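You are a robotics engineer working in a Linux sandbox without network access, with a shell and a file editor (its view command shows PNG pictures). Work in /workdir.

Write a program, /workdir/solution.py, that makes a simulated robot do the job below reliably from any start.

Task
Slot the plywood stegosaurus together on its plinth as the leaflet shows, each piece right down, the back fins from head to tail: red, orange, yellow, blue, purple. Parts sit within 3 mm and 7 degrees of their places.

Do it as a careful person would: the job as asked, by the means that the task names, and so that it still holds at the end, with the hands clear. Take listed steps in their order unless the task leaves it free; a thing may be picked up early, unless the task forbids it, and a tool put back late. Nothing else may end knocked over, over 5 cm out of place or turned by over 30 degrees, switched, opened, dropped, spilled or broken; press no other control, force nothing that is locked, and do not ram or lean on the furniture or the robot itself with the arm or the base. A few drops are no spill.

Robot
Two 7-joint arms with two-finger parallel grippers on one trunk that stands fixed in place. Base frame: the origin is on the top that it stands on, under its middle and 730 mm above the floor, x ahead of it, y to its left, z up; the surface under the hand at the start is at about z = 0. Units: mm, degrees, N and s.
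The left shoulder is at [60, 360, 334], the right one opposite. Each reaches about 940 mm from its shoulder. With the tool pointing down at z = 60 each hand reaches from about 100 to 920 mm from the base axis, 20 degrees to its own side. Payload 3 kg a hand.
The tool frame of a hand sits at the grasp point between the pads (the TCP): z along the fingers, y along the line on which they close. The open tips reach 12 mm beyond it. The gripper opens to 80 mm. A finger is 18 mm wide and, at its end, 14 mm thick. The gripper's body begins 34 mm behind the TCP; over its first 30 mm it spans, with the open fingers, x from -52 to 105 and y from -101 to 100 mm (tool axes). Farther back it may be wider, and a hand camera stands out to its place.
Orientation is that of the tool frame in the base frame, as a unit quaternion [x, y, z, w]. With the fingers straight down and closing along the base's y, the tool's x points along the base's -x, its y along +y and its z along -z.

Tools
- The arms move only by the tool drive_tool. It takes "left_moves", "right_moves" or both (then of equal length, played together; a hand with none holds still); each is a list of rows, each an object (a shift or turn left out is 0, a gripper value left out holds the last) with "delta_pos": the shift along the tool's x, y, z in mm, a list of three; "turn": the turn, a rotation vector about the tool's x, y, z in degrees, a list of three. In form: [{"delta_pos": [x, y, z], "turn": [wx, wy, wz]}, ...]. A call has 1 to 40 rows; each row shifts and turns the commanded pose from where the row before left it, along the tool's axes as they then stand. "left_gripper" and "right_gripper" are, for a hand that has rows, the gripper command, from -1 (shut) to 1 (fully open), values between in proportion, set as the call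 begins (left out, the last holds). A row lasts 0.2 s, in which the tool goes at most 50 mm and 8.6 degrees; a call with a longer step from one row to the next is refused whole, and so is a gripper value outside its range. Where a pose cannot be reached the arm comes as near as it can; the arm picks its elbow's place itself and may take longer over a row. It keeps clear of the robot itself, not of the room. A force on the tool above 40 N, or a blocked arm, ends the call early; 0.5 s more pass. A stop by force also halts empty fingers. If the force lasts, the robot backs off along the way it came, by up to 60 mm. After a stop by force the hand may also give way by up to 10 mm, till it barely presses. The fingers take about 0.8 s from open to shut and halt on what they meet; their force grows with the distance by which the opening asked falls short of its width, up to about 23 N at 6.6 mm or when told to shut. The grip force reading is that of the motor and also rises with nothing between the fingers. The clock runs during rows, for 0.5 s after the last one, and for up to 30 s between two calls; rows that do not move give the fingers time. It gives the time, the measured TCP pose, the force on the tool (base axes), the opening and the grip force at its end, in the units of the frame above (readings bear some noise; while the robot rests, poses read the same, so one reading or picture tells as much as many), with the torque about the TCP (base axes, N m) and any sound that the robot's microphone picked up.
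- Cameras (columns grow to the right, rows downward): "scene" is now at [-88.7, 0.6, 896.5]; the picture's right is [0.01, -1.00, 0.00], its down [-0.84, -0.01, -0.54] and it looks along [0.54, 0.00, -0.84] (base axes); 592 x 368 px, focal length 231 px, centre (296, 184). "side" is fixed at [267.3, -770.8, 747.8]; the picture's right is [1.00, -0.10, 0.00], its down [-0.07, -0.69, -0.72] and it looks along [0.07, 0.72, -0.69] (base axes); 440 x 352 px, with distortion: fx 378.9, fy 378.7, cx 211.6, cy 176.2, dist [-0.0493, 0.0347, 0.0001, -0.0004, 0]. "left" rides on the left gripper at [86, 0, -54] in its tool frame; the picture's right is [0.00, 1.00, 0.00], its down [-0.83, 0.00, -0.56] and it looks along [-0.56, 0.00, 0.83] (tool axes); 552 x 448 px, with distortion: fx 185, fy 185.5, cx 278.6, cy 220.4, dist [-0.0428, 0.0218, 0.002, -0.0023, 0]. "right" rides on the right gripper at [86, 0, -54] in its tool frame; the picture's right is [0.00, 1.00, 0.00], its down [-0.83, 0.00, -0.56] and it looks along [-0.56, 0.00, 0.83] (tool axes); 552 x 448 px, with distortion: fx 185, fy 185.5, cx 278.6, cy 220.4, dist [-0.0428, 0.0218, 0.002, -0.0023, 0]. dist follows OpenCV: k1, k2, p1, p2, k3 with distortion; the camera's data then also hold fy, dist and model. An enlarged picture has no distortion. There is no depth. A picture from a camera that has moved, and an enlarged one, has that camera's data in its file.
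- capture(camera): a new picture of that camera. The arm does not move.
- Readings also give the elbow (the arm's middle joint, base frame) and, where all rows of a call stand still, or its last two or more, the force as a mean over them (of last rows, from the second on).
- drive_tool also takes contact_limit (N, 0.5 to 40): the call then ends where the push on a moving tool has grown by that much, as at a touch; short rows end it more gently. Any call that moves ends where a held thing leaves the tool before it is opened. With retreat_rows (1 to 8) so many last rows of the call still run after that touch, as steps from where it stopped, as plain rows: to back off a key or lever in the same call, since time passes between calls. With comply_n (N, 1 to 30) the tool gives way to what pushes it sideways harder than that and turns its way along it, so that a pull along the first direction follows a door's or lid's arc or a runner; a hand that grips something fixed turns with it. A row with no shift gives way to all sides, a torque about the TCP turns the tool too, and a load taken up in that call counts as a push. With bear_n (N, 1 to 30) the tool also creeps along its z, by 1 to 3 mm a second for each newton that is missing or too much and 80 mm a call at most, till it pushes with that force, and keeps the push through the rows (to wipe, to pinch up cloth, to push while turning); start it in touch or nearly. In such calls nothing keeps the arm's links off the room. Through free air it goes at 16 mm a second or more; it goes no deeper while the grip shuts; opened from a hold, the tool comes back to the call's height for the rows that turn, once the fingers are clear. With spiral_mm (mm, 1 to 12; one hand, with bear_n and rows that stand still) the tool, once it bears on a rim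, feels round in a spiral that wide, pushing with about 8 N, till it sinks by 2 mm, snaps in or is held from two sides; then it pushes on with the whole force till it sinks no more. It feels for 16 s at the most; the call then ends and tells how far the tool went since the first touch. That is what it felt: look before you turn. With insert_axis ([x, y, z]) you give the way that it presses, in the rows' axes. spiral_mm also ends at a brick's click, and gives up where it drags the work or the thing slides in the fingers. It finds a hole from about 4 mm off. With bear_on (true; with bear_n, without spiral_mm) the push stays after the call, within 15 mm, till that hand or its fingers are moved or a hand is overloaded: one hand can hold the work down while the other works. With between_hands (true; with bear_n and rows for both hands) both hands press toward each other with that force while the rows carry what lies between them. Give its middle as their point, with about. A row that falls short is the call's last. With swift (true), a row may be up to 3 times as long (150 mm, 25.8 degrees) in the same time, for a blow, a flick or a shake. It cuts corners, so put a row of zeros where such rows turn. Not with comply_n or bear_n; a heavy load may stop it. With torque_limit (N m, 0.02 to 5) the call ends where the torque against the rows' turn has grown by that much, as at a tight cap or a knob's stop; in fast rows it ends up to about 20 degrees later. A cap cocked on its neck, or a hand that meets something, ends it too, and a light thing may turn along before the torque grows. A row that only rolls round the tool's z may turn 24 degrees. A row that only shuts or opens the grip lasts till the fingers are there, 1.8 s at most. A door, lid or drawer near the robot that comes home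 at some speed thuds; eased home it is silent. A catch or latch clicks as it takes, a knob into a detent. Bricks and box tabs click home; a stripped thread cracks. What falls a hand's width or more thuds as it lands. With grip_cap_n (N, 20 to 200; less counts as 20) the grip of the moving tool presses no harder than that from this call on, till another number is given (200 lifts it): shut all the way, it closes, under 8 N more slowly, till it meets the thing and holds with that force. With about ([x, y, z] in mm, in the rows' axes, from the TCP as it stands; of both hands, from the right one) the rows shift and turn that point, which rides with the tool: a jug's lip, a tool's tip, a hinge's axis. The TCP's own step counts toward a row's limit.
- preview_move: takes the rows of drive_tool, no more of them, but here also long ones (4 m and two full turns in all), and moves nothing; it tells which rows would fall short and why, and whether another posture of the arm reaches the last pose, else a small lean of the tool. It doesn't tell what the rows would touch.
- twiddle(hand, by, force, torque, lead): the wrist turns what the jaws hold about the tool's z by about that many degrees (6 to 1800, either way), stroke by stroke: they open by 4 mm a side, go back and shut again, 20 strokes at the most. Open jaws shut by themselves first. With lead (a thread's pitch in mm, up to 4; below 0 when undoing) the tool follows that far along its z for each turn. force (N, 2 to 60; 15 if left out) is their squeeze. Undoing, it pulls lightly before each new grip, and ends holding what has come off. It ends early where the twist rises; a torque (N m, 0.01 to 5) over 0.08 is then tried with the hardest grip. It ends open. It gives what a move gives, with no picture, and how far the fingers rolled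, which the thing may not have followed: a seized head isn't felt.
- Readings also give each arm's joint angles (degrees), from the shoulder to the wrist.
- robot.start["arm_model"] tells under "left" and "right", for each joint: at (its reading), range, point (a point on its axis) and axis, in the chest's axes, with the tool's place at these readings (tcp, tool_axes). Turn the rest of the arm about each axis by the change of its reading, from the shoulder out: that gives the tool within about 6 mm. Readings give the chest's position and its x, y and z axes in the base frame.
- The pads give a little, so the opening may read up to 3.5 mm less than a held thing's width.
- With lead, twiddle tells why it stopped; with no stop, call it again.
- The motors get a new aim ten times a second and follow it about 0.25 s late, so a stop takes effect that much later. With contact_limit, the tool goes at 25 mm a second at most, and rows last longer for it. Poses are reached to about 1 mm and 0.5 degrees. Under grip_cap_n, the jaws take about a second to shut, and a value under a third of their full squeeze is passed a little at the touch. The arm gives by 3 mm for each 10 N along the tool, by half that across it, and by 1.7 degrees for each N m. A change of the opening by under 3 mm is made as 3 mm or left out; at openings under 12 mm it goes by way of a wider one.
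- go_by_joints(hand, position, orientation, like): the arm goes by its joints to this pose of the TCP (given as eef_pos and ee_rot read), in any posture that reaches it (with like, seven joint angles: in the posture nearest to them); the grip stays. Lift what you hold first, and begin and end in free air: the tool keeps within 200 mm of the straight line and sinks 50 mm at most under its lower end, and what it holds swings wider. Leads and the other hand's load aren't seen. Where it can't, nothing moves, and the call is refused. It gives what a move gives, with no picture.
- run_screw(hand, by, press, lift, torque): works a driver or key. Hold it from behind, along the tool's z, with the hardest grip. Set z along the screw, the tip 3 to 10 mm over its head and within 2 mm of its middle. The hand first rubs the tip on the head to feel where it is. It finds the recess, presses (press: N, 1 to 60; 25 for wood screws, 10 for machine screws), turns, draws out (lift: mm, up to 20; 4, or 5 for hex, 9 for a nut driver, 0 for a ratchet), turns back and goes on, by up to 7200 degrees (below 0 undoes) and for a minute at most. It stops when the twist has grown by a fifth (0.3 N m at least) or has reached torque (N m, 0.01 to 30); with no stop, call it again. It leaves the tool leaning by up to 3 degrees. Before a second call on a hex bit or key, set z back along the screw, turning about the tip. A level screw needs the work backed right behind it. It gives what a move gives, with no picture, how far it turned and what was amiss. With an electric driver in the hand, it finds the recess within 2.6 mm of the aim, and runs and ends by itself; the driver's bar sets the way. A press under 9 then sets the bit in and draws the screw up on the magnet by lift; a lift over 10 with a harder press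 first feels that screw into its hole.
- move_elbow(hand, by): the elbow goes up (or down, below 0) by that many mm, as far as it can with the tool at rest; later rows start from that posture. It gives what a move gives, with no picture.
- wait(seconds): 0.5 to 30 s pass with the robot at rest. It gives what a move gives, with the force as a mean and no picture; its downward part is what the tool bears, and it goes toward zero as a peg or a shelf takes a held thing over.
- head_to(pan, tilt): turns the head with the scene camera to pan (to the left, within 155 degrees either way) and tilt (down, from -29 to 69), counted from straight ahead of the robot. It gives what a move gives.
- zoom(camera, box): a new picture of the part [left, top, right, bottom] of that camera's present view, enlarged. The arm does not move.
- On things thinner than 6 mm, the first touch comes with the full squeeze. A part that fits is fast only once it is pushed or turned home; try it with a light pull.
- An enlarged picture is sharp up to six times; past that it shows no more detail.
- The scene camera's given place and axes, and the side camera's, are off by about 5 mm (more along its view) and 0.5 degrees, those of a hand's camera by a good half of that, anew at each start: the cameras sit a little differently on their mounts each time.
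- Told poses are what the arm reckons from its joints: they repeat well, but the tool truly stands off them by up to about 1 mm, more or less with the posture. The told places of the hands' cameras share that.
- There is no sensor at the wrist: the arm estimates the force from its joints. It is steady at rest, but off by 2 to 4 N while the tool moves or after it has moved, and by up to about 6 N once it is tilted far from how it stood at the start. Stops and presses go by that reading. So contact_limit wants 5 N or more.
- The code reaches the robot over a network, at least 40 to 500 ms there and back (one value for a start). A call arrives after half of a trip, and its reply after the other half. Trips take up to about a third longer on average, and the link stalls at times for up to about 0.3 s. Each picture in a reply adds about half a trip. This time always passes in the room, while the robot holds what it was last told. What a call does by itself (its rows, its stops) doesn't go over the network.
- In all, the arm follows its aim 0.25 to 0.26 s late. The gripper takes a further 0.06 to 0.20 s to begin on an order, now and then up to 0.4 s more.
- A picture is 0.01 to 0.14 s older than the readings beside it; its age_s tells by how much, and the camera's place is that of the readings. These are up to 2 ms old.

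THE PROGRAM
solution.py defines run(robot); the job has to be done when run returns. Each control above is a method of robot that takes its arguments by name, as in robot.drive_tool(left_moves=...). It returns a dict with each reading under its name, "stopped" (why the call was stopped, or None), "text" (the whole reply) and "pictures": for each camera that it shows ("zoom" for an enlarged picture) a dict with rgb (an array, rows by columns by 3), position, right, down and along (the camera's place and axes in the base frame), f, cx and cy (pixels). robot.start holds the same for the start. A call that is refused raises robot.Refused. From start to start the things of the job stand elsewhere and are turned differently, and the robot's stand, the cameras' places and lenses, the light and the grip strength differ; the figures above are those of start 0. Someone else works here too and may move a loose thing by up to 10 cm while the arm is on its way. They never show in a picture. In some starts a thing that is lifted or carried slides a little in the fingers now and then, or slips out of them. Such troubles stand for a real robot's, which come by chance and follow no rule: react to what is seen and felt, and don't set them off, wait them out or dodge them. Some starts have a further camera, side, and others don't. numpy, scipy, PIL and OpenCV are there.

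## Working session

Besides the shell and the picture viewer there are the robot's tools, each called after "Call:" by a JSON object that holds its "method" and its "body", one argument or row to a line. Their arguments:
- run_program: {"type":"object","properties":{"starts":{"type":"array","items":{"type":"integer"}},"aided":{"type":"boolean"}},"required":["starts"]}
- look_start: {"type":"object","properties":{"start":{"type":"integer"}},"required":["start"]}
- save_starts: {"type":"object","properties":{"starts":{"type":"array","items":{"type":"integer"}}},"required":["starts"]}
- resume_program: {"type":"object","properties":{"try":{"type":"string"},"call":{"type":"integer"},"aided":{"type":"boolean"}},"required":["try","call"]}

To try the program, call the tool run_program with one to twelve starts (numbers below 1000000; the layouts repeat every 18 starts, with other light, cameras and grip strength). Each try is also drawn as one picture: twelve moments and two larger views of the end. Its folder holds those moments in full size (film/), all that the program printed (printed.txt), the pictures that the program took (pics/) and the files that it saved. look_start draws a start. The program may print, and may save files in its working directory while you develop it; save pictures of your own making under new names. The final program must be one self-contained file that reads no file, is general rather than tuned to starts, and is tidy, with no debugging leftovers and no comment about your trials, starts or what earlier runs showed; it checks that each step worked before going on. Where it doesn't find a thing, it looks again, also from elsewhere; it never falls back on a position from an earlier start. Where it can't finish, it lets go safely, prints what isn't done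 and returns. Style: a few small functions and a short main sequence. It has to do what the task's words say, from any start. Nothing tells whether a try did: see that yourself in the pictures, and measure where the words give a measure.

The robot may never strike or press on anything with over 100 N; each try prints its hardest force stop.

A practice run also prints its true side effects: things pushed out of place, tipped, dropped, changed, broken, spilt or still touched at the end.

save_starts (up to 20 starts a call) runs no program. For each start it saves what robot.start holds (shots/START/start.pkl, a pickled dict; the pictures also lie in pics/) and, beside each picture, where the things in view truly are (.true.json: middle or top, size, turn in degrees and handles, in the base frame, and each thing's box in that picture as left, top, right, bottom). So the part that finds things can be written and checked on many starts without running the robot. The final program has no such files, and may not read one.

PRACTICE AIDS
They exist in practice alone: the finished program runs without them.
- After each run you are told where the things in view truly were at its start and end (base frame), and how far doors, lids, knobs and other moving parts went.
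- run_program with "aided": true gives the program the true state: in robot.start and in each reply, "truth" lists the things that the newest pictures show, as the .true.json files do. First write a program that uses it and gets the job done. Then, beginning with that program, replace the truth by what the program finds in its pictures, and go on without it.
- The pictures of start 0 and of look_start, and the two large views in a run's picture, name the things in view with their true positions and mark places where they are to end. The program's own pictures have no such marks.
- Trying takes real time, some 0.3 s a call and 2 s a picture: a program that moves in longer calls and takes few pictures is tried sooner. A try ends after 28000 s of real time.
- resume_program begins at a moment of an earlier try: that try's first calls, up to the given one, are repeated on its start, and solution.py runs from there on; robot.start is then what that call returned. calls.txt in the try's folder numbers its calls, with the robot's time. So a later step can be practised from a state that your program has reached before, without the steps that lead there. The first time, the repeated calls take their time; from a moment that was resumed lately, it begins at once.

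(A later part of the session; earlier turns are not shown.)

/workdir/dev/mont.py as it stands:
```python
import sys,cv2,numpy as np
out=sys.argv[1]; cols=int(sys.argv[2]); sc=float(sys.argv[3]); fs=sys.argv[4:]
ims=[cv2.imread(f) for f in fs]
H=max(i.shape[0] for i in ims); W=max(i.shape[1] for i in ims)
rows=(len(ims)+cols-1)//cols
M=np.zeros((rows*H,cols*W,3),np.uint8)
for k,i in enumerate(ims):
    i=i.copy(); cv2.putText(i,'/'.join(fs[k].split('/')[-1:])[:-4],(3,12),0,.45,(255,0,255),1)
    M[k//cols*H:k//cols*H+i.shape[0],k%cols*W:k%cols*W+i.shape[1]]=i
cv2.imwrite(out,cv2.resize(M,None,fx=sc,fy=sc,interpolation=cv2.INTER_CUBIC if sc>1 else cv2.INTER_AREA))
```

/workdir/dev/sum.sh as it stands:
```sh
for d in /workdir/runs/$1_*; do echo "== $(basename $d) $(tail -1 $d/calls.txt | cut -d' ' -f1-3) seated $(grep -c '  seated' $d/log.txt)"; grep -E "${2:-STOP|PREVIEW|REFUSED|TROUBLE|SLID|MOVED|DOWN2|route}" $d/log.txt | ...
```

Call:
{"method": "run_program", "body": {
  "starts": [18,19,20,21,22,23,24,25,26,27,28,29]
}}

```text
start 18: the program ran to its end; ended at 685 s after 510 calls; force stops 0; side effects: none; picture: runs/023_start18/film.png
truly, at the start (base frame, mm): leg piece middle [231.0, 245.0, 62.0], turned 16.0 degrees; leg piece middle [246.0, 191.0, 62.0], turned 16.0 degrees; stegosaurus body middle [426.0, 14.0, 57.0], turned -83.0 degrees; red back fin middle [321.0, -295.0, 38.0], turned 17.0 degrees; orange back fin middle [359.0, -421.0, 42.0], turned 17.0 degrees; yellow back fin middle [333.0, -337.0, 46.0], turned 17.0 degrees; blue back fin middle [308.0, -252.0, 44.0], turned 17.0 degrees; purple back fin middle [346.0, -379.0, 40.0], turned 17.0 degrees; stegosaurus leaflet middle [597.0, 265.0, 133.0], turned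 -94.0 degrees; fin rack middle [333.0, -337.0, 12.0], turned -73.0 degrees; body rack middle [426.0, 16.0, 12.0], turned 7.0 degrees
truly, at the end (base frame, mm): leg piece middle [290.0, -100.0, 66.0], turned 0.0 degrees; leg piece middle [290.0, 0.0, 66.0], turned 180.0 degrees; stegosaurus body middle [290.0, -53.0, 120.0], turned -90.0 degrees; red back fin middle [290.0, 34.0, 136.0], turned 0.0 degrees; orange back fin middle [290.0, -8.0, 159.0], turned 0.0 degrees; yellow back fin middle [290.0, -50.0, 169.0], turned 0.0 degrees; blue back fin middle [290.0, -92.0, 161.0], turned 0.0 degrees; purple back fin middle [290.0, -134.0, 138.0], turned 0.0 degrees; letter p type block middle [340.0, -830.0, 12.0], turned -90.0 degrees; letter o type block middle [240.0, -830.0, 12.0], turned -90.0 degrees; fin rack middle [334.0, -338.0, 12.0], turned -73.0 degrees; star type block middle [140.0, -830.0, 12.0], turned -90.0 degrees; letter d type block middle [340.0, -905.0, 12.0], turned -90.0 degrees; star type block middle [240.0, -905.0, 12.0], turned -90.0 degrees
The stegosaurus is built.

start 19: the program ran to its end; ended at 1189 s after 687 calls; force stops 0; side effects: none; picture: runs/023_start19/film.png
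truly, at the start (base frame, mm): leg piece middle [209.0, 182.0, 62.0], turned 16.0 degrees; leg piece middle [224.0, 128.0, 62.0], turned 16.0 degrees; stegosaurus body middle [436.0, -38.0, 57.0], turned -87.0 degrees; red back fin middle [347.0, -336.0, 38.0], turned -26.0 degrees; orange back fin middle [288.0, -455.0, 42.0], turned -26.0 degrees; yellow back fin middle [327.0, -376.0, 46.0], turned -26.0 degrees; blue back fin middle [366.0, -297.0, 44.0], turned -26.0 degrees; purple back fin middle [307.0, -415.0, 40.0], turned -26.0 degrees; stegosaurus leaflet middle [607.0, 206.0, 133.0], turned -90.0 degrees; body rack middle [436.0, -36.0, 12.0], turned 3.0 degrees; fin rack middle [327.0, -376.0, 12.0], turned -116.0 degrees; slate plinth middle [290.0, -50.0, 15.0], turned -90.0 degrees
truly, at the end (base frame, mm): leg piece middle [290.0, 0.0, 66.0], turned 0.0 degrees; leg piece middle [290.0, -100.0, 66.0], turned 180.0 degrees; stegosaurus body middle [290.0, -52.0, 120.0], turned -90.0 degrees; red back fin middle [291.0, 34.0, 136.0], turned 0.0 degrees; orange back fin middle [290.0, -8.0, 159.0], turned 0.0 degrees; yellow back fin middle [290.0, -50.0, 169.0], turned 0.0 degrees; blue back fin middle [290.0, -92.0, 161.0], turned 179.0 degrees; purple back fin middle [290.0, -134.0, 138.0], turned 0.0 degrees; letter p type block middle [340.0, -830.0, 12.0], turned -90.0 degrees; letter o type block middle [240.0, -830.0, 12.0], turned -90.0 degrees; fin rack middle [327.0, -376.0, 12.0], turned -116.0 degrees; star type block middle [140.0, -830.0, 12.0], turned -90.0 degrees; letter d type block middle [340.0, -905.0, 12.0], turned -90.0 degrees; star type block middle [240.0, -905.0, 12.0], turned -90.0 degrees
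LOST hind legs [224. 128. 218.]
LOST red [ 365. -346.  236.]
LOST blue [ 385. -306.  278.]
The stegosaurus is built.

start 20: the program ran to its end; ended at 800 s after 509 calls; force stops 0; side effects: none; picture: runs/023_start20/film.png
truly, at the start (base frame, mm): leg piece middle [194.0, 189.0, 62.0], turned 19.0 degrees; leg piece middle [212.0, 136.0, 62.0], turned 19.0 degrees; stegosaurus body middle [411.0, 2.0, 57.0], turned -91.0 degrees; red back fin middle [274.0, -312.0, 38.0], turned -13.0 degrees; orange back fin middle [243.0, -440.0, 42.0], turned -13.0 degrees; yellow back fin middle [263.0, -354.0, 46.0], turned -13.0 degrees; blue back fin middle [284.0, -269.0, 44.0], turned -13.0 degrees; purple back fin middle [253.0, -397.0, 40.0], turned -13.0 degrees; body rack middle [411.0, 5.0, 12.0], turned -1.0 degrees; fin rack middle [263.0, -354.0, 12.0], turned -103.0 degrees; slate plinth middle [290.0, -50.0, 15.0], turned -90.0 degrees; stegosaurus leaflet middle [591.0, 256.0, 133.0], turned -93.0 degrees; letter p type block middle [340.0, -830.0, 12.0], turned -90.0 degrees
truly, at the end (base frame, mm): leg piece middle [290.0, -100.0, 66.0], turned 0.0 degrees; leg piece middle [290.0, 0.0, 66.0], turned 0.0 degrees; stegosaurus body middle [289.0, -53.0, 120.0], turned -90.0 degrees; red back fin middle [289.0, 34.0, 136.0], turned 0.0 degrees; orange back fin middle [289.0, -8.0, 159.0], turned 0.0 degrees; yellow back fin middle [289.0, -50.0, 169.0], turned 0.0 degrees; blue back fin middle [290.0, -92.0, 161.0], turned 0.0 degrees; purple back fin middle [289.0, -135.0, 138.0], turned 0.0 degrees; letter p type block middle [340.0, -830.0, 12.0], turned -90.0 degrees; letter o type block middle [240.0, -830.0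, 12.0], turned -90.0 degrees; fin rack middle [263.0, -356.0, 12.0], turned -103.0 degrees; star type block middle [140.0, -830.0, 12.0], turned -90.0 degrees; letter d type block middle [340.0, -905.0, 12.0], turned -90.0 degrees; star type block middle [240.0, -905.0, 12.0], turned -90.0 degrees
The stegosaurus is built.

start 21: the program ran to its end; ended at 878 s after 678 calls; force stops 0; side effects: none; picture: runs/023_start21/film.png
truly, at the start (base frame, mm): leg piece middle [132.0, 203.0, 62.0], turned 12.0 degrees; leg piece middle [144.0, 148.0, 62.0], turned 12.0 degrees; stegosaurus body middle [385.0, -74.0, 57.0], turned -89.0 degrees; red back fin middle [293.0, -372.0, 38.0], turned 6.0 degrees; orange back fin middle [306.0, -503.0, 42.0], turned 6.0 degrees; yellow back fin middle [297.0, -415.0, 46.0], turned 6.0 degrees; blue back fin middle [288.0, -328.0, 44.0], turned 6.0 degrees; purple back fin middle [302.0, -459.0, 40.0], turned 6.0 degrees; fin rack middle [297.0, -415.0, 12.0], turned -84.0 degrees; body rack middle [385.0, -71.0, 12.0], turned 1.0 degrees; stegosaurus leaflet middle [552.0, 217.0, 133.0], turned -92.0 degrees
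truly, at the end (base frame, mm): leg piece middle [240.0, -50.0, 66.0], turned 0.0 degrees; leg piece middle [240.0, -150.0, 66.0], turned 180.0 degrees; stegosaurus body middle [240.0, -103.0, 120.0], turned -90.0 degrees; red back fin middle [240.0, -16.0, 136.0], turned 0.0 degrees; orange back fin middle [240.0, -58.0, 159.0], turned 0.0 degrees; yellow back fin middle [240.0, -100.0, 169.0], turned 0.0 degrees; blue back fin middle [240.0, -142.0, 161.0], turned 0.0 degrees; purple back fin middle [239.0, -184.0, 138.0], turned 0.0 degrees; fin rack middle [297.0, -412.0, 12.0], turned -84.0 degrees; letter p type block middle [290.0, -880.0, 12.0], turned -90.0 degrees; letter o type block middle [190.0, -880.0, 12.0], turned -90.0 degrees
LOST hind legs [ 250. -150.  191.]
The stegosaurus is built.

start 22: the program ran to its end; ended at 690 s after 511 calls; force stops 0; side effects: none; picture: runs/023_start22/film.png
truly, at the start (base frame, mm): leg piece middle [248.0, 336.0, 62.0], turned 11.0 degrees; leg piece middle [259.0, 282.0, 62.0], turned 11.0 degrees; stegosaurus body middle [417.0, 173.0, 57.0], turned -84.0 degrees; red back fin middle [337.0, -166.0, 38.0], turned 13.0 degrees; orange back fin middle [367.0, -294.0, 42.0], turned 13.0 degrees; yellow back fin middle [347.0, -209.0, 46.0], turned 13.0 degrees; blue back fin middle [327.0, -123.0, 44.0], turned 13.0 degrees; purple back fin middle [357.0, -252.0, 40.0], turned 13.0 degrees; stegosaurus leaflet middle [591.0, 472.0, 133.0], turned -91.0 degrees; fin rack middle [347.0, -209.0, 12.0], turned -77.0 degrees; body rack middle [417.0, 175.0, 12.0], turned 6.0 degrees; slate plinth middle [290.0, 100.0, 15.0], turned -90.0 degrees; leg rack middle [254.0, 309.0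, 12.0], turned -79.0 degrees
truly, at the end (base frame, mm): leg piece middle [290.0, 50.0, 66.0], turned 0.0 degrees; leg piece middle [290.0, 150.0, 66.0], turned 0.0 degrees; stegosaurus body middle [290.0, 98.0, 120.0], turned -90.0 degrees; red back fin middle [290.0, 184.0, 136.0], turned 0.0 degrees; orange back fin middle [290.0, 142.0, 159.0], turned 0.0 degrees; yellow back fin middle [290.0, 100.0, 169.0], turned 0.0 degrees; blue back fin middle [290.0, 59.0, 161.0], turned 0.0 degrees; purple back fin middle [289.0, 16.0, 138.0], turned 0.0 degrees; letter p type block middle [340.0, -680.0, 12.0], turned -90.0 degrees; letter o type block middle [240.0, -680.0, 12.0], turned -90.0 degrees; letter d type block middle [340.0, -755.0, 12.0], turned -90.0 degrees; star type block middle [240.0, -755.0, 12.0], turned -90.0 degrees; star type block middle [140.0, -680.0, 12.0], turned -90.0 degrees; letter n type block middle [340.0, -830.0, 12.0], turned -90.0 degrees; stegosaurus leaflet middle [591.0, 472.0, 133.0], turned -91.0 degrees; letter u type block middle [240.0, -830.0, 12.0], turned -90.0 degrees
The stegosaurus is built.

start 23: the program ran to its end; ended at 1163 s after 748 calls; force stops 0; side effects: none; picture: runs/023_start23/film.png
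truly, at the start (base frame, mm): leg piece middle [374.0, 354.0, 62.0], turned -13.0 degrees; leg piece middle [361.0, 300.0, 62.0], turned -13.0 degrees; stegosaurus body middle [439.0, 36.0, 57.0], turned -90.0 degrees; red back fin middle [349.0, -234.0, 38.0], turned 33.0 degrees; orange back fin middle [421.0, -345.0, 42.0], turned 33.0 degrees; yellow back fin middle [373.0, -271.0, 46.0], turned 33.0 degrees; blue back fin middle [325.0, -197.0, 44.0], turned 33.0 degrees; purple back fin middle [397.0, -308.0, 40.0], turned 33.0 degrees; stegosaurus leaflet middle [585.0, 399.0, 133.0], turned -85.0 degrees; fin rack middle [373.0, -271.0, 12.0], turned -57.0 degrees; body rack middle [439.0, 39.0, 12.0], turned 0.0 degrees; leg rack middle [368.0, 327.0, 12.0], turned -103.0 degrees; slate plinth middle [290.0, 50.0, 15.0], turned -90.0 degrees
truly, at the end (base frame, mm): leg piece middle [290.0, 100.0, 66.0], turned 180.0 degrees; leg piece middle [290.0, 0.0, 66.0], turned 0.0 degrees; stegosaurus body middle [289.0, 47.0, 120.0], turned -90.0 degrees; red back fin middle [290.0, 134.0, 136.0], turned 0.0 degrees; orange back fin middle [290.0, 92.0, 159.0], turned 180.0 degrees; yellow back fin middle [289.0, 50.0, 169.0], turned 0.0 degrees; blue back fin middle [289.0, 8.0, 161.0], turned 180.0 degrees; purple back fin middle [289.0, -34.0, 138.0], turned 180.0 degrees; letter p type block middle [340.0, -730.0, 12.0], turned -90.0 degrees; letter o type block middle [240.0, -730.0, 12.0], turned -90.0 degrees; letter d type block middle [340.0, -805.0, 12.0], turned -90.0 degrees; star type block middle [240.0, -805.0, 12.0], turned -90.0 degrees; star type block middle [140.0, -730.0, 12.0], turned -90.0 degrees; letter n type block middle [340.0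, -880.0, 12.0], turned -90.0 degrees; stegosaurus leaflet middle [585.0, 399.0, 133.0], turned -85.0 degrees; letter t type block middle [140.0, -805.0, 12.0], turned -90.0 degrees
LOST front legs [375. 355. 217.]
LOST purple [ 414. -295.  279.]
The stegosaurus is built.

start 24: the program ran to its end; ended at 660 s after 465 calls; force stops 0; side effects: none; picture: runs/023_start24/film.png
truly, at the start (base frame, mm): leg piece middle [309.0, 113.0, 62.0], turned 10.0 degrees; leg piece middle [319.0, 58.0, 62.0], turned 10.0 degrees; stegosaurus body middle [409.0, -97.0, 57.0], turned -90.0 degrees; red back fin middle [216.0, -433.0, 38.0], turned -18.0 degrees; orange back fin middle [176.0, -559.0, 42.0], turned -18.0 degrees; yellow back fin middle [203.0, -475.0, 46.0], turned -18.0 degrees; blue back fin middle [229.0, -391.0, 44.0], turned -18.0 degrees; purple back fin middle [189.0, -517.0, 40.0], turned -18.0 degrees; stegosaurus leaflet middle [594.0, 84.0, 133.0], turned -93.0 degrees; body rack middle [409.0, -94.0, 12.0], turned 0.0 degrees; star type block middle [140.0, -930.0, 12.0], turned -90.0 degrees; letter o type block middle [240.0, -930.0, 12.0], turned -90.0 degrees; letter t type block middle [140.0, -1005.0, 12.0], turned -90.0 degrees; slate plinth middle [290.0, -150.0, 15.0], turned -90.0 degrees; leg rack middle [314.0, 86.0, 12.0], turned -80.0 degrees; star type block middle [240.0, -1005.0, 12.0], turned -90.0 degrees
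truly, at the end (base frame, mm): leg piece middle [309.0, 113.0, 62.0], turned 10.0 degrees; leg piece middle [290.0, -100.0, 66.0], turned 0.0 degrees; stegosaurus body middle [409.0, -97.0, 57.0], turned -90.0 degrees; red back fin middle [216.0, -433.0, 38.0], turned -18.0 degrees; orange back fin middle [176.0, -559.0, 42.0], turned -18.0 degrees; yellow back fin middle [203.0, -475.0, 46.0], turned -18.0 degrees; blue back fin middle [229.0, -391.0, 44.0], turned -18.0 degrees; purple back fin middle [189.0, -517.0, 40.0], turned -18.0 degrees; fin rack middle [203.0, -475.0, 12.0], turned -108.0 degrees
Giving up: the hind legs piece would not go on
Not seated: hind legs, body, red, orange, yellow, blue, purple

start 25: the program ran to its end; ended at 772 s after 502 calls; force stops 0; side effects: none; picture: runs/023_start25/film.png
truly, at the start (base frame, mm): leg piece middle [235.0, 192.0, 62.0], turned 26.0 degrees; leg piece middle [259.0, 141.0, 62.0], turned 26.0 degrees; stegosaurus body middle [382.0, 28.0, 57.0], turned -94.0 degrees; red back fin middle [314.0, -324.0, 38.0], turned -5.0 degrees; orange back fin middle [302.0, -456.0, 42.0], turned -5.0 degrees; yellow back fin middle [310.0, -368.0, 46.0], turned -5.0 degrees; blue back fin middle [318.0, -280.0, 44.0], turned -5.0 degrees; purple back fin middle [306.0, -412.0, 40.0], turned -5.0 degrees; body rack middle [382.0, 31.0, 12.0], turned -4.0 degrees; stegosaurus leaflet middle [555.0, 227.0, 133.0], turned -89.0 degrees; fin rack middle [310.0, -368.0, 12.0], turned -95.0 degrees; slate plinth middle [240.0, -50.0, 15.0], turned -90.0 degrees; leg rack middle [247.0, 166.0, 12.0], turned -64.0 degrees
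truly, at the end (base frame, mm): leg piece middle [240.0, 0.0, 66.0], turned 0.0 degrees; leg piece middle [240.0, -100.0, 66.0], turned 0.0 degrees; stegosaurus body middle [240.0, -53.0, 120.0], turned -90.0 degrees; red back fin middle [240.0, 34.0, 136.0], turned 0.0 degrees; orange back fin middle [240.0, -8.0, 159.0], turned 0.0 degrees; yellow back fin middle [240.0, -50.0, 169.0], turned 0.0 degrees; blue back fin middle [240.0, -92.0, 161.0], turned 0.0 degrees; purple back fin middle [241.0, -134.0, 138.0], turned 0.0 degrees; letter p type block middle [290.0, -830.0, 12.0], turned -90.0 degrees; fin rack middle [310.0, -368.0, 12.0], turned -95.0 degrees; letter o type block middle [190.0, -830.0, 12.0], turned -90.0 degrees; letter d type block middle [290.0, -905.0, 12.0], turned -90.0 degrees
The stegosaurus is built.

start 26: the program ran to its end; ended at 694 s after 498 calls; force stops 0; side effects: none; picture: runs/023_start26/film.png
truly, at the start (base frame, mm): leg piece middle [257.0, 372.0, 62.0], turned 21.0 degrees; leg piece middle [277.0, 320.0, 62.0], turned 21.0 degrees; stegosaurus body middle [446.0, -44.0, 57.0], turned -102.0 degrees; red back fin middle [252.0, -175.0, 38.0], turned 26.0 degrees; orange back fin middle [311.0, -294.0, 42.0], turned 26.0 degrees; yellow back fin middle [272.0, -215.0, 46.0], turned 26.0 degrees; blue back fin middle [233.0, -136.0, 44.0], turned 26.0 degrees; purple back fin middle [291.0, -254.0, 40.0], turned 26.0 degrees; stegosaurus leaflet middle [558.0, 365.0, 133.0], turned -92.0 degrees; body rack middle [447.0, -41.0, 12.0], turned -12.0 degrees; fin rack middle [272.0, -215.0, 12.0], turned -64.0 degrees
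truly, at the end (base frame, mm): leg piece middle [290.0, 0.0, 66.0], turned 0.0 degrees; leg piece middle [290.0, 100.0, 66.0], turned 0.0 degrees; stegosaurus body middle [290.0, 47.0, 120.0], turned -90.0 degrees; red back fin middle [290.0, 134.0, 136.0], turned 180.0 degrees; orange back fin middle [290.0, 92.0, 159.0], turned 0.0 degrees; yellow back fin middle [290.0, 50.0, 169.0], turned 180.0 degrees; blue back fin middle [289.0, 8.0, 161.0], turned 180.0 degrees; purple back fin middle [289.0, -34.0, 138.0], turned -1.0 degrees; letter p type block middle [340.0, -730.0, 12.0], turned -90.0 degrees; letter o type block middle [240.0, -730.0, 12.0], turned -90.0 degrees; letter d type block middle [340.0, -805.0, 12.0], turned -90.0 degrees; star type block middle [240.0, -805.0, 12.0], turned -90.0 degrees; star type block middle [140.0, -730.0, 12.0], turned -90.0 degrees; letter n type block middle [340.0, -880.0, 12.0], turned -90.0 degrees; letter t type block middle [140.0, -805.0, 12.0], turned -90.0 degrees; stegosaurus leaflet middle [558.0, 365.0, 133.0], turned -92.0 degrees
The stegosaurus is built.

start 27: the program ran to its end; ended at 690 s after 514 calls; force stops 0; side effects: none; picture: runs/023_start27/film.png
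truly, at the start (base frame, mm): leg piece middle [325.0, 344.0, 62.0], turned 1.0 degrees; leg piece middle [326.0, 288.0, 62.0], turned 1.0 degrees; stegosaurus body middle [419.0, 57.0, 57.0], turned -82.0 degrees; red back fin middle [249.0, -233.0, 38.0], turned 13.0 degrees; orange back fin middle [279.0, -362.0, 42.0], turned 13.0 degrees; yellow back fin middle [259.0, -276.0, 46.0], turned 13.0 degrees; blue back fin middle [239.0, -191.0, 44.0], turned 13.0 degrees; purple back fin middle [269.0, -319.0, 40.0], turned 13.0 degrees; stegosaurus leaflet middle [581.0, 277.0, 133.0], turned -91.0 degrees; body rack middle [419.0, 59.0, 12.0], turned 8.0 degrees; fin rack middle [259.0, -276.0, 12.0], turned -77.0 degrees; leg rack middle [325.0, 316.0, 12.0], turned -89.0 degrees; slate plinth middle [290.0, 50.0, 15.0], turned -90.0 degrees
truly, at the end (base frame, mm): leg piece middle [290.0, 0.0, 66.0], turned 180.0 degrees; leg piece middle [290.0, 100.0, 66.0], turned -180.0 degrees; stegosaurus body middle [290.0, 47.0, 120.0], turned -90.0 degrees; red back fin middle [291.0, 134.0, 136.0], turned 0.0 degrees; orange back fin middle [290.0, 92.0, 159.0], turned 0.0 degrees; yellow back fin middle [290.0, 50.0, 169.0], turned 0.0 degrees; blue back fin middle [291.0, 8.0, 161.0], turned 180.0 degrees; purple back fin middle [290.0, -34.0, 138.0], turned 0.0 degrees; letter p type block middle [340.0, -730.0, 12.0], turned -90.0 degrees; letter o type block middle [240.0, -730.0, 12.0], turned -90.0 degrees; letter d type block middle [340.0, -805.0, 12.0], turned -90.0 degrees; star type block middle [240.0, -805.0, 12.0], turned -90.0 degrees; star type block middle [140.0, -730.0, 12.0], turned -90.0 degrees; letter n type block middle [340.0,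 -880.0, 12.0], turned -90.0 degrees; letter t type block middle [140.0, -805.0, 12.0], turned -90.0 degrees; letter u type block middle [240.0, -880.0, 12.0], turned -90.0 degrees
The stegosaurus is built.

start 28: the program ran to its end; ended at 2057 s after 1553 calls; force stops 0; side effects: none; picture: runs/023_start28/film.png
truly, at the start (base frame, mm): leg piece middle [181.0, 146.0, 62.0], turned -30.0 degrees; leg piece middle [154.0, 98.0, 62.0], turned -30.0 degrees; stegosaurus body middle [431.0, -216.0, 57.0], turned -89.0 degrees; red back fin middle [264.0, -373.0, 38.0], turned -2.0 degrees; orange back fin middle [260.0, -505.0, 42.0], turned -2.0 degrees; yellow back fin middle [263.0, -417.0, 46.0], turned -2.0 degrees; blue back fin middle [265.0, -329.0, 44.0], turned -2.0 degrees; purple back fin middle [261.0, -461.0, 40.0], turned -2.0 degrees; fin rack middle [263.0, -417.0, 12.0], turned -92.0 degrees; body rack middle [431.0, -213.0, 12.0], turned 1.0 degrees; slate plinth middle [290.0, -150.0, 15.0], turned -90.0 degrees; stegosaurus leaflet middle [580.0, 179.0, 133.0], turned -95.0 degrees
truly, at the end (base frame, mm): leg piece middle [291.0, -200.0, 66.0], turned 0.0 degrees; leg piece middle [291.0, -100.0, 66.0], turned 0.0 degrees; stegosaurus body middle [399.0, 305.0, 52.0], turned 2.0 degrees; red back fin middle [264.0, -373.0, 38.0], turned -2.0 degrees; orange back fin middle [260.0, -505.0, 42.0], turned -2.0 degrees; yellow back fin middle [263.0, -417.0, 46.0], turned -2.0 degrees; blue back fin middle [265.0, -329.0, 44.0], turned -2.0 degrees; purple back fin middle [261.0, -461.0, 40.0], turned -2.0 degrees; fin rack middle [263.0, -417.0, 12.0], turned -92.0 degrees
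Giving up: the body piece would not go on
Not seated: body, red, orange, yellow, blue, purple

start 29: the program ran to its end; ended at 1150 s after 766 calls; force stops 0; side effects: none; picture: runs/023_start29/film.png
truly, at the start (base frame, mm): leg piece middle [186.0, 231.0, 62.0], turned 7.0 degrees; leg piece middle [192.0, 175.0, 62.0], turned 7.0 degrees; stegosaurus body middle [431.0, 53.0, 57.0], turned -92.0 degrees; red back fin middle [208.0, -274.0, 38.0], turned 6.0 degrees; orange back fin middle [223.0, -405.0, 42.0], turned 6.0 degrees; yellow back fin middle [213.0, -317.0, 46.0], turned 6.0 degrees; blue back fin middle [203.0, -230.0, 44.0], turned 6.0 degrees; purple back fin middle [218.0, -361.0, 40.0], turned 6.0 degrees; stegosaurus leaflet middle [596.0, 297.0, 133.0], turned -94.0 degrees; body rack middle [431.0, 55.0, 12.0], turned -2.0 degrees; fin rack middle [213.0, -317.0, 12.0], turned -84.0 degrees
truly, at the end (base frame, mm): leg piece middle [289.0, -50.0, 66.0], turned 0.0 degrees; leg piece middle [290.0, 50.0, 66.0], turned 0.0 degrees; stegosaurus body middle [290.0, -2.0, 120.0], turned -91.0 degrees; red back fin middle [291.0, 84.0, 136.0], turned -1.0 degrees; orange back fin middle [290.0, 42.0, 159.0], turned -1.0 degrees; yellow back fin middle [290.0, 0.0, 169.0], turned 0.0 degrees; blue back fin middle [289.0, -42.0, 161.0], turned -1.0 degrees; purple back fin middle [289.0, -84.0, 138.0], turned 0.0 degrees; letter p type block middle [340.0, -780.0, 12.0], turned -90.0 degrees; letter o type block middle [240.0, -780.0, 12.0], turned -90.0 degrees; letter d type block middle [340.0, -855.0, 12.0], turned -90.0 degrees; star type block middle [140.0, -780.0, 12.0], turned -90.0 degrees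; star type block middle [240.0, -855.0, 12.0], turned -90.0 degrees; letter t type block middle [140.0, -855.0, 12.0], turned -90.0 degrees
LOST orange [ 243. -402.  238.]
The stegosaurus is built.
```

```bash
cd /workdir && sh dev/sum.sh 023 'STOP|PREVIEW|REFUSED|TROUBLE|SLID|DOWN2|route|TUMBLE|PASSES|STRAY|AMISS|SET DOWN' 170 | awk '/^==/{n=0} {n++; if(n<=22) print}' | sed 's/; the commanded pose is now the measured one//; s/stopped in row/row/' | head -150
```

```text
== 023_start18 510 684.7 s seated 14
    STRAYED [-15.49  -0.02  15.59   0.05  -1.03   0.1    0.94]
  DOWN2 12.07 [0.8 0.  0.6]
  DOWN2 0.25 [ 0.9 -1.7  1.6]
  DOWN2 0.37 [ 1.2 -4.5  3.3]
== 023_start19 687 1188.7 s seated 14
  DOWN2 14.19 [-0.3  2.1  1.2]
    STOP right row 4 (right hand): the held thing left the tool [223.8 128.7 144.7] 0.0 [ 0.6  0.7 -1.1] 227.9 None
TROUBLE hind legs it slipped out of the fingers [224.2 128.  217.9] 0.0
    STOP right row 4 (right hand): the held thing left the tool [ 365.  -346.   112.4] 0.0 [ 1.  -0.3 -2. ] 472.6 N
TROUBLE red it slipped out of the fingers [ 364.7 -345.5  235.8] 0.0
  TUMBLE [ 366.72 -346.19   31.46   -0.46   75.56  153.11] [ 344.35 -335.08   37.89] 0.99
    STOP right row 6 (right hand): the held thing left the tool [ 385.1 -306.1  219.3] 0.0 [ 1.1 -0.2 -3.4] 837.1 N
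TROUBLE blue it slipped out of the fingers [ 384.6 -306.   278. ] 0.0
  TUMBLE [ 432.86 -322.26    5.61   90.31   -0.2   106.48] [ 463.52 -313.19    5.44] 0.99
PASSES blue [0.0, 0.0, 1.0, 1.0, 1.5] [0.1, 0.1, 0.3, 0.3, 0.3, 0.3]
== 023_start20 509 799.8 s seated 14
  DOWN2 0.87 [ 0.4 -0.2  2.4]
== 023_start21 677 878.3 s seated 14
    PREVIEW 7 left hand would fall short: row 6, 7 (row 6: the arm would meet the robot's body; short by 20.0 mm and 0.0 degrees; no clear posture reaches the last pose f
    PREVIEW 7 left hand would fall short: row 6, 7 (row 6: the arm would meet the robot's body; short by 20.0 mm and 0.0 degrees; no clear posture reaches the last pose f
    PREVIEW 7 left hand would fall short: row 6, 7 (row 6: the arm would meet the robot's body; short by 20.0 mm and 0.0 degrees; no clear posture reaches the last pose f
    PREVIEW 7 left hand would fall short: row 6, 7 (row 6: the arm would meet the robot's body; short by 20.0 mm and 0.0 degrees; no clear posture reaches the last pose f
    PREVIEW 7 left hand would fall short: row 6, 7 (row 6: the arm would meet the robot's body; short by 20.0 mm and 0.0 degrees; no clear posture reaches the last pose f
    PREVIEW 7 left hand would fall short: row 6, 7 (row 6: the arm would meet the robot's body; short by 20.0 mm and 0.0 degrees; no clear posture reaches the last pose f
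    PREVIEW 7 left hand would fall short: row 6, 7 (row 6: the arm would meet the robot's body; short by 20.0 mm and 0.0 degrees; no clear posture reaches the last pose f
    REFUSED left [170.36 199.94 260.09] [ 142.44   25.45 -116.26  153.09   33.07  116.41 -164.33]
    PREVIEW 7 left hand would fall short: row 6, 7 (row 6: the arm would meet the robot's body; short by 21.0 mm and 0.0 degrees; no clear posture reaches the last pose f
    PREVIEW 7 left hand would fall short: row 3, 4, 5, 6, 7 (row 3: the arm would meet the robot's body; short by 21.0 mm and 0.0 degrees; another posture of the arm reac
    STOP left row 6 (left hand): the held thing left the tool [ 250.1 -150.4  191.1] 0.0 [ 0.7 -0.2 -0.4] 246.0 Non
TROUBLE hind legs the left hand did not get there (row 6 (left hand): the held thing left the tool) [ 250.1 -150.4 
  TUMBLE [ 261.92 -155.11   35.82   90.12    0.07  179.04] [ 262.75 -105.62   35.71] 0.87
PASSES hind legs [0.5, 0.5, 1.5, 1.5, 2.0] [0.9, 0.9, 0.9, 1.4, 1.4, 1.4]
  DOWN2 14.6 [ 1.  -1.5  4.8]
  DOWN2 14.59 [ 1.  -3.1  0.2]
  DOWN2 12.07 [ 0.7 -1.9 -2.4]
  SLID [  3.12   0.79 -29.08   0.43  23.79  -0.06] 1.0 92.41 7.8
== 023_start22 511 690.3 s seated 14
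  DOWN2 13.25 [-1.2 -0.7 -0.3]
  DOWN2 14.89 [ 0.  -0.5 -0.5]
  DOWN2 0.8 [-0.8 -0.1  0.2]
== 023_start23 748 1163.2 s seated 14
    STRAYED [-21.12  -0.41  21.8   -0.03  -1.     0.05   0.78]
    STOP left row 1 (left hand): the held thing left the tool [374.6 354.5 149.6] 0.0 [0.1 1.3 1.1] 108.1 None
TROUBLE front legs it slipped out of the fingers [374.7 354.7 217. ] 0.0
  TUMBLE [329.7  365.58  54.75 179.63 -74.06 167.59] [283.29 376.13  41.15] 0.97
PASSES front legs [0.0, 0.0, 0.0, 0.0, 0.5] [0.5, 0.6, 0.7, 1.0, 1.2, 1.2]
  DOWN2 0.8 [1.2 0.4 3. ]
  DOWN2 0.9 [0.1 0.3 2.9]
TROUBLE body it is not where it was seen [446.9  47.9 208.7] 79.6
    PREVIEW 11 right hand would fall short: row 3, 4, 5, 6, 7, 8, 9, 10, 11 (row 3: the arm would meet the robot's body; short by 4.0 mm and 0.0 degrees; another posture 
    route 7.05
    STOP left row 1 (left hand): the held thing left the tool [ 415.2 -293.9  122.5] 0.0 [-1.2 -1.1  1.4] 927.4 Non
TROUBLE purple it slipped out of the fingers [ 414.4 -295.   278.3] 0.0
  TUMBLE [ 428.94 -301.3    28.9   -89.97   -0.16  175.57] [ 426.8  -328.89   28.92] 0.97
PASSES purple [2.0, 2.0, 3.0, 3.0, 3.5] [2.1, 2.1, 2.2, 2.2, 2.2, 2.2]
== 023_start24 465 660.3 s seated 1
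TROUBLE hind legs it is not where it was seen [307.6 110.8 217.9] 80.1
TROUBLE hind legs it is not where it was seen [303.8 109.2 217.9] 80.1
TROUBLE hind legs it is not where it was seen [304.  109.2 217.3] 80.1
TROUBLE hind legs it is not where it was seen [304.3 109.4 217.7] 80.1
TROUBLE hind legs it is not where it was seen [304.1 110.1 218.3] 80.1
TROUBLE hind legs it is not where it was seen [304.  109.2 217.7] 80.1
TROUBLE hind legs it is not where it was seen [304.  109.6 217.5] 80.1
TROUBLE hind legs it is not where it was seen [304.3 109.  217.7] 80.1
TROUBLE hind legs it is not where it was seen [304.  110.1 218.1] 80.1
TROUBLE hind legs it is not where it was seen [303.7 109.6 217.4] 80.1
TROUBLE hind legs it is not where it was seen [304.  109.2 217.6] 80.1
TROUBLE hind legs it is not where it was seen [303.8 109.2 218.1] 80.1
== 023_start25 502 772.2 s seated 14
  SLID [ 7.75  0.25 -4.35 -0.05 12.84 -0.04] 1.0 75.73 8.3
  SLID [-6.07 -0.22 -1.19 -0.37 14.09  0.21] 0.98 78.89 8.3
  DOWN2 12.8 [ 0.5 -0.2  4.1]
  SLID [  5.47   0.25   2.97   0.16 -17.59  -0.05] 1.0 72.99 8.3
== 023_start26 498 693.8 s seated 14
  DOWN2 0.29 [ 1.  -0.6 -0.9]
== 023_start27 514 690.1 s seated 14
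  DOWN2 0.52 [-0.6 -0.9  1. ]
== 023_start28 1553 2057.2 s seated 2
  DOWN2 12.5 [-1.6  1.   1. ]
  DOWN2 12.29 [-0.4  1.1  1.4]
  DOWN2 12.65 [-1.1  0.7  2.2]
  DOWN2 12.5 [-2.   1.   1.3]
  DOWN2 12.55 [-1.2  0.4  2.7]
  DOWN2 12.55 [-1.8  1.2  1. ]
  DOWN2 12.77 [-0.4  0.6  0.5]
  DOWN2 12.38 [-0.6  1.8  1.8]
TROUBLE front legs it does not go into its slot [ 289.9 -106.   108.1] 8.9
  DOWN2 12.57 [-1.5  2.4  2.9]
  DOWN2 12.95 [0.  0.2 3.3]
  DOWN2 12.55 [-1.9  0.6  2.5]
  DOWN2 12.67 [-3.2  0.9  3. ]
  DOWN2 12.59 [-2.6  1.7  1.7]
  DOWN2 12.7 [-1.4  2.1  2.4]
  DOWN2 12.52 [-1.1  2.6  2.6]
  DOWN2 12.68 [-1.8  1.8  1.8]
TROUBLE front legs it does not go into its slot [ 289.9 -105.7  107.4] 8.9
    STOP right row 6 (right hand): the held thing left the tool [ 290.8 -105.6  209.2] 0.0 [-2.4  1.6  0. ] 467.7 N
SET DOWN [410.4 299.6 216.6]
  TUMBLE [552.78 282.51   2.15 -27.75  -0.08  76.66] [530.34 287.76  45.96] 0.0
== 023_start29 766 1150.0 s seated 14
  DOWN2 0.47 [ 0.7 -0.6  1.6]
    STOP right row 4 (right hand): the held thing left the tool [ 243.6 -402.2  117. ] 0.0 [-0.6  0.4  0. ] 415.6 N
TROUBLE orange it slipped out of the fingers [ 242.6 -401.8  238.8] 0.0
  TUMBLE [ 295.39 -387.11   12.74   80.44  -22.75 -148.11] [ 281.36 -360.89   17.35] 0.96
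  SLID [-1.19 -0.    0.15 -0.37 -0.03  3.32] 0.79 140.42 25.8
PASSES orange [23.3, 24.8, 31.4, 31.4, 31.4] [23.4, 23.4, 23.5, 23.5, 23.5, 23.5]
  SLID [-0.12  1.55  2.32  0.06  4.94  0.02] 1.0 106.67 9.1
  DOWN2 15.25 [-1.9  0.7  1. ]
  DOWN2 14.12 [-1.7  0.4  1.7]
  DOWN2 14.41 [-2.4  0.2  0. ]
  DOWN2 14.35 [-1.9  0.8  1.3]
  DOWN2 14.29 [-1.8  0.2  0.9]
  DOWN2 14.39 [-0.4 -0.2  0.9]
  DOWN2 14.36 [-1.2 -0.1  1.3]
  DOWN2 14.45 [-2.3  0.5  1.3]
TROUBLE yellow it does not go into its slot [306.8  -0.5 210.2] 9.1
  DOWN2 14.5 [-1.8  1.6  1.9]
  DOWN2 14.23 [-2.   0.6  0.5]
  SLID [-0.77  0.05 -1.23 -0.03 -4.   -0.13] 0.86 107.69 9.1
TROUBLE blue no hand gets at it [330.4 619.7 340.1] 80.2
```

```bash
cd /workdir && grep -A14 -m1 'options hind' runs/023_start24/log.txt | cut -c1-180; echo; head -9 runs/023_start28/log.txt | grep calib; grep -A32 -m1 'options front' runs/023_start28/log.txt | cut -c1-160; echo ...; grep -A12 -m1 'TROUBLE front legs it does' runs/023_start28/log.txt | cut -c1-160; echo ...;  grep -E 'TROUBLE|STOP|SET|TUMBLE|seated|sits|PASSES|options|AMISS' runs/023_start28/log.txt | cut -c1-160 | head -50
```

```text
options hind legs 4 [(1.0, 'l', 9), (1.0, 'l', 9), (8.7, 'r', 9), (8.7, 'r', 9)]
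travel right [ 330. -620.  340.] cost 0.0 [-143.   78.  122.  142.  -57.   99.    6.]
travel left [306.97 111.16 217.86] cost 0.0 [  -9.  -42.   59.  160.   44.   55. -158.]
  chose left [ 307.05  111.05   12.97    0.09    0.05 -170.32] [  0.   0.  72. 180.   0. 180.] 9 [ 0.  0. 45.]
  measure [ 305.25  116.16   14.06   -0.02    0.87 -170.22] 0.25 [ 0.91 -5.33  1.1  -0.11  0.82  0.1 ]
      (k1)
TROUBLE hind legs it is not where it was seen [307.6 110.8 217.9] 80.1
travel left [399.05 181.05 200.  ] cost 0.0 [-26.  -9.  50. 144.  17.  62.  12.]
  seen teal [304.09 109.56  13.75  -0.2   -0.01   9.87] 0.95
  seen green [403.64 -97.93  13.76   0.33   0.96 -89.69] 0.9
      (k2)
      (k3)
  hints [(0.07, array([538., 177.])), (0.06, array([ 316., -216.]))]
options hind legs 4 [(0.0, 'l', 9), (0.1, 'l', 9), (9.7, 'r', 9), (9.7, 'r', 9)]
travel left [304.04 109.8  217.84] cost 0.0 [  -9.  -42.   59.  160.   45.   55. -158.]

calibrated left [-1.46 -0.51  7.02  0.02 -0.64 -0.95]
calibrated right [ 1.39  2.76 -0.9  -0.    0.12 -0.22]
options front legs 8 [(1.0, 'r', 9), (1.0, 'r', 9), (7.0, 'l', 9), (7.0, 'l', 9), (7.2, 'l', 9), (7.2, 'l', 9)]
travel left [330. 620. 340.] cost 0.0 [-42. -31.  -2. 148.  -1.  63. -43.]
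travel right [155.85  91.2  217.24] cost 0.0 [-15.  47.  97. 138. -54.  63. -35.]
  chose right [155.76  90.28  13.56   0.68   0.29 151.45] [  0.   0.  72. 180.   0. 180.] 9 [ 0.  0. 45.]
  measure [155.92  95.96  13.41   0.11   1.08 150.17] 0.88 [ 2.57 -5.08 -0.08 -0.56  0.78 -1.29]
  measure [154.22  97.14  12.47  -0.11   0.34 150.1 ] 1.0 [ 2.08 -0.18 -0.91 -0.22 -0.73 -0.07]
  gripped 8.9 9 [-0.8  1.5  2.8] [ 0.44  0.13  0.17 -0.02 -0.01  0.12]
  hold [ 0.31 -0.21  0.16 -0.09  0.2  -0.41] 0.99 106.84 8.9
travel right [ 289.51 -104.44  216.78] cost 0.0 [-72.  51. 116. 159. -52.  63.  85.]
  hold [-0.45 -0.09  0.29  0.02  0.14  0.15] 0.99 111.34 8.9
  seat [ 289.18 -152.26    6.85    0.77   -2.65  -90.39] 0.52
  hold [-0.24  0.05  0.09 -0.03  0.08 -0.08] 0.96 111.51 8.9
  seat [ 290.   -160.17    0.8     0.27   -0.45  -89.76] 0.03
  down 12.4 [-0.5  1.6  1.8]
  DOWN2 12.5 [-1.6  1.   1. ]
  hold [-0.1   0.02  0.19  0.    0.12 -0.07] 0.96 108.15 8.9
  seat [ 289.81 -158.09    3.69    0.59   -1.48  -89.29] 0.05
  down 12.59 [-0.8  0.   2.4]
  DOWN2 12.29 [-0.4  1.1  1.4]
  hold [ 0.11  0.01  0.05 -0.03  0.3   0.02] 0.98 109.58 8.9
  seat [ 289.91 -157.99    3.51    0.43   -1.44  -89.44] 0.03
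  down 12.45 [-0.7  1.   1.5]
  DOWN2 12.65 [-1.1  0.7  2.2]
  hold [-0.11  0.02  0.06 -0.01  0.32 -0.06] 0.95 109.41 8.9
  seat [ 290.85 -158.38    2.98    1.07   -1.51  -89.11] 0.03
  down 12.7 [-1.2  1.3  1.3]
  DOWN2 12.5 [-2.   1.   1.3]
  hold [-0.05 -0.01  0.13  0.03 -0.    0.02] 0.97 109.14 8.9
  seat [ 290.42 -158.18    3.43    0.83   -1.59  -89.05] 0.03
  down 12.75 [-0.6  0.9  2.4]
  DOWN2 12.55 [-1.2  0.4  2.7]
  hold [ 0.04  0.01  0.03  0.01  0.11 -0.06] 0.93 108.3 8.9
  seat [ 290.52 -158.19    3.39    0.79   -1.6   -89.2 ] 0.03
...
TROUBLE front legs it does not go into its slot [ 289.9 -106.   108.1] 8.9
travel right [ 290.36 -104.44  215.79] cost 0.0 [-73.  48. 117. 159. -48.  60.  82.]
  hold [ 0.29 -0.1  -0.2   0.06 -0.34  0.18] 0.99 111.04 8.9
  seat [ 289.56 -160.43   -0.3     0.69    0.18  -90.08] 0.09
  hold [-0.29  0.05  0.17  0.    0.08 -0.12] 0.98 106.08 8.9
  seat [ 290.64 -158.35    2.77    0.96   -1.55  -89.27] 0.03
  down 12.57 [-0.4  1.3  0. ]
  DOWN2 12.57 [-1.5  2.4  2.9]
  hold [ 0.03  0.01  0.18 -0.01  0.01 -0.05] 0.96 106.91 8.9
  seat [ 289.81 -158.08    3.84    0.5    -1.58  -89.37] 0.03
  down 12.55 [-1.   0.1  2.1]
  DOWN2 12.95 [0.  0.2 3.3]
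  hold [-0.02  0.    0.1  -0.01  0.07  0.03] 0.96 108.42 8.9
...
options front legs 8 [(1.0, 'r', 9), (1.0, 'r', 9), (7.0, 'l', 9), (7.0, 'l', 9), (7.2, 'l', 9), (7.2, 'l', 9)]
TROUBLE front legs it does not go into its slot [ 289.9 -106.   108.1] 8.9
TROUBLE front legs it does not go into its slot [ 289.9 -105.7  107.4] 8.9
    STOP right stopped in row 6 (right hand): the held thing left the tool; the commanded pose is now the measured one [ 290.8 -105.6  209.2] 0.0 [-2.4  1.6  0.
SET DOWN [410.4 299.6 216.6]
  TUMBLE [552.78 282.51   2.15 -27.75  -0.08  76.66] [530.34 287.76  45.96] 0.0
  TUMBLE [ 544.54  284.04    1.63   23.42   -4.25 -100.35] [525.79 290.89  46.93] 0.03
  TUMBLE [ 290.23 -101.79   35.38   90.17    0.14  179.93] [290.29 -52.29  35.23] 0.99
  sits front legs [ -1.05 -53.08 -31.87  89.08  -0.78  -1.04]
options front legs 32 [(27.0, 'r', 23), (27.0, 'r', 23), (27.0, 'r', 23), (27.0, 'r', 23), (28.0, 'l', 23), (28.0, 'l', 23)]
PASSES front legs [0.5, 1.5, 2.0, 2.0, 2.0] [0.7, 0.7, 1.0, 1.2, 1.2, 1.2]
TROUBLE front legs it does not go into its slot [ 299.6 -105.3  110.2] 8.9
TROUBLE front legs it does not go into its slot [ 299.6 -105.5  110.2] 8.9
SET DOWN [410.3 299.7 230.8]
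  TUMBLE [424.81 294.85   2.83  -0.9   -1.09   0.64] [423.86 295.61  52.31] 0.76
  sits front legs [141.16 398.01  -8.11   0.19  -1.12  -0.46]
options front legs 4 [(0.0, 'l', 9), (1.0, 'r', 9), (1.9, 'l', 9), (2.9, 'r', 9)]
  seated front legs 0.95
  sits front legs [ 0.53 -1.24  2.25  0.   -0.1  -0.07]
options hind legs 7 [(0.5, 'l', 9), (1.7, 'r', 9), (8.6, 'r', 9), (8.6, 'r', 9), (15.0, 'l', 9), (28.5, 'r', 9)]
TROUBLE hind legs it does not go into its slot [ 301.2 -204.5  111.4] 8.9
  seated hind legs 0.96
  sits hind legs [ 0.86 -0.91  1.41  0.07  0.18  0.02]
options body 4 [(2.5, 'l', 9), (2.5, 'l', 9), (4.9, 'r', 9), (4.9, 'r', 9)]
TROUBLE body it does not go into its slot [ 290.4 -152.4  186.1] 8.9
TROUBLE body it does not go into its slot [ 290.4 -152.4  185.4] 8.9
SET DOWN [410.  300.1 216.7]
options body 0 []
TROUBLE body no hand gets at it [371.5 239.3 199.6] 79.9
options body 0 []
TROUBLE body no hand gets at it [364.5 238.3 199.3] 79.9
options body 0 []
TROUBLE body no hand gets at it [360.8 240.7 199.6] 79.9
options body 0 []
TROUBLE body no hand gets at it [360.3 240.8 199.6] 79.9
options body 0 []
TROUBLE body no hand gets at it [360.6 241.4 199.2] 79.9
options body 0 []
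TROUBLE body no hand gets at it [359.2 240.4 199.4] 79.9
options body 0 []
TROUBLE body no hand gets at it [360.4 240.5 199.4] 79.9
options body 0 []
TROUBLE body no hand gets at it [361.2 240.3 199.7] 79.9
options body 0 []
TROUBLE body no hand gets at it [360.6 240.6 199.7] 79.9
options body 0 []
TROUBLE body no hand gets at it [359.6 240.5 200.4] 79.9
```

```bash
cd /workdir && ls runs/023_start24 runs/023_start28 | head -40 | tr '\n' ' '; python dev/mont.py pics/m.png 3 1 runs/023_start24/k001.jpg runs/023_start24/k004.jpg runs/023_start23/k00[89].jpg runs/023_start23/k01[01].jpg; grep -B3 -A1 'body it is not' runs/023_start23/log.txt | cut -c1-170
```

```text
runs/023_start24: calls.txt film film.png k001.jpg k001.pkl k002.jpg k003.jpg k004.jpg k004.pkl k005.jpg k006.jpg k007.jpg k007.pkl k008.jpg k009.jpg k010.jpg k010.pkl k011.jpg k012.jpg k013.jpg k013.pkl k014.jpg k015.jpg k016.jpg k016.pkl k017.jpg k018.jpg k019.jpg k019.pkl k020.jpg k021.jpg k022.jpg k022.pkl k023.jpg k024.jpg k025.jpg k025.pkl k026.jpg k027.jpg   chose right [447.    48.57  13.21   0.28   0.35 -89.47] [  0.   0.  63. 180.   0.   0.] 9 [ 0.  0. 45.]
  measure [445.27  49.21  13.02  -1.     0.34 -89.59] 0.11 [-0.65 -1.72 -0.18 -1.27 -0.01 -0.12]
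      (k9)
TROUBLE body it is not where it was seen [446.9  47.9 208.7] 79.6
travel right [475.   118.57 200.  ] cost 0.4 [ -7.  41.  67. 113. -69.  57.  94.]
```

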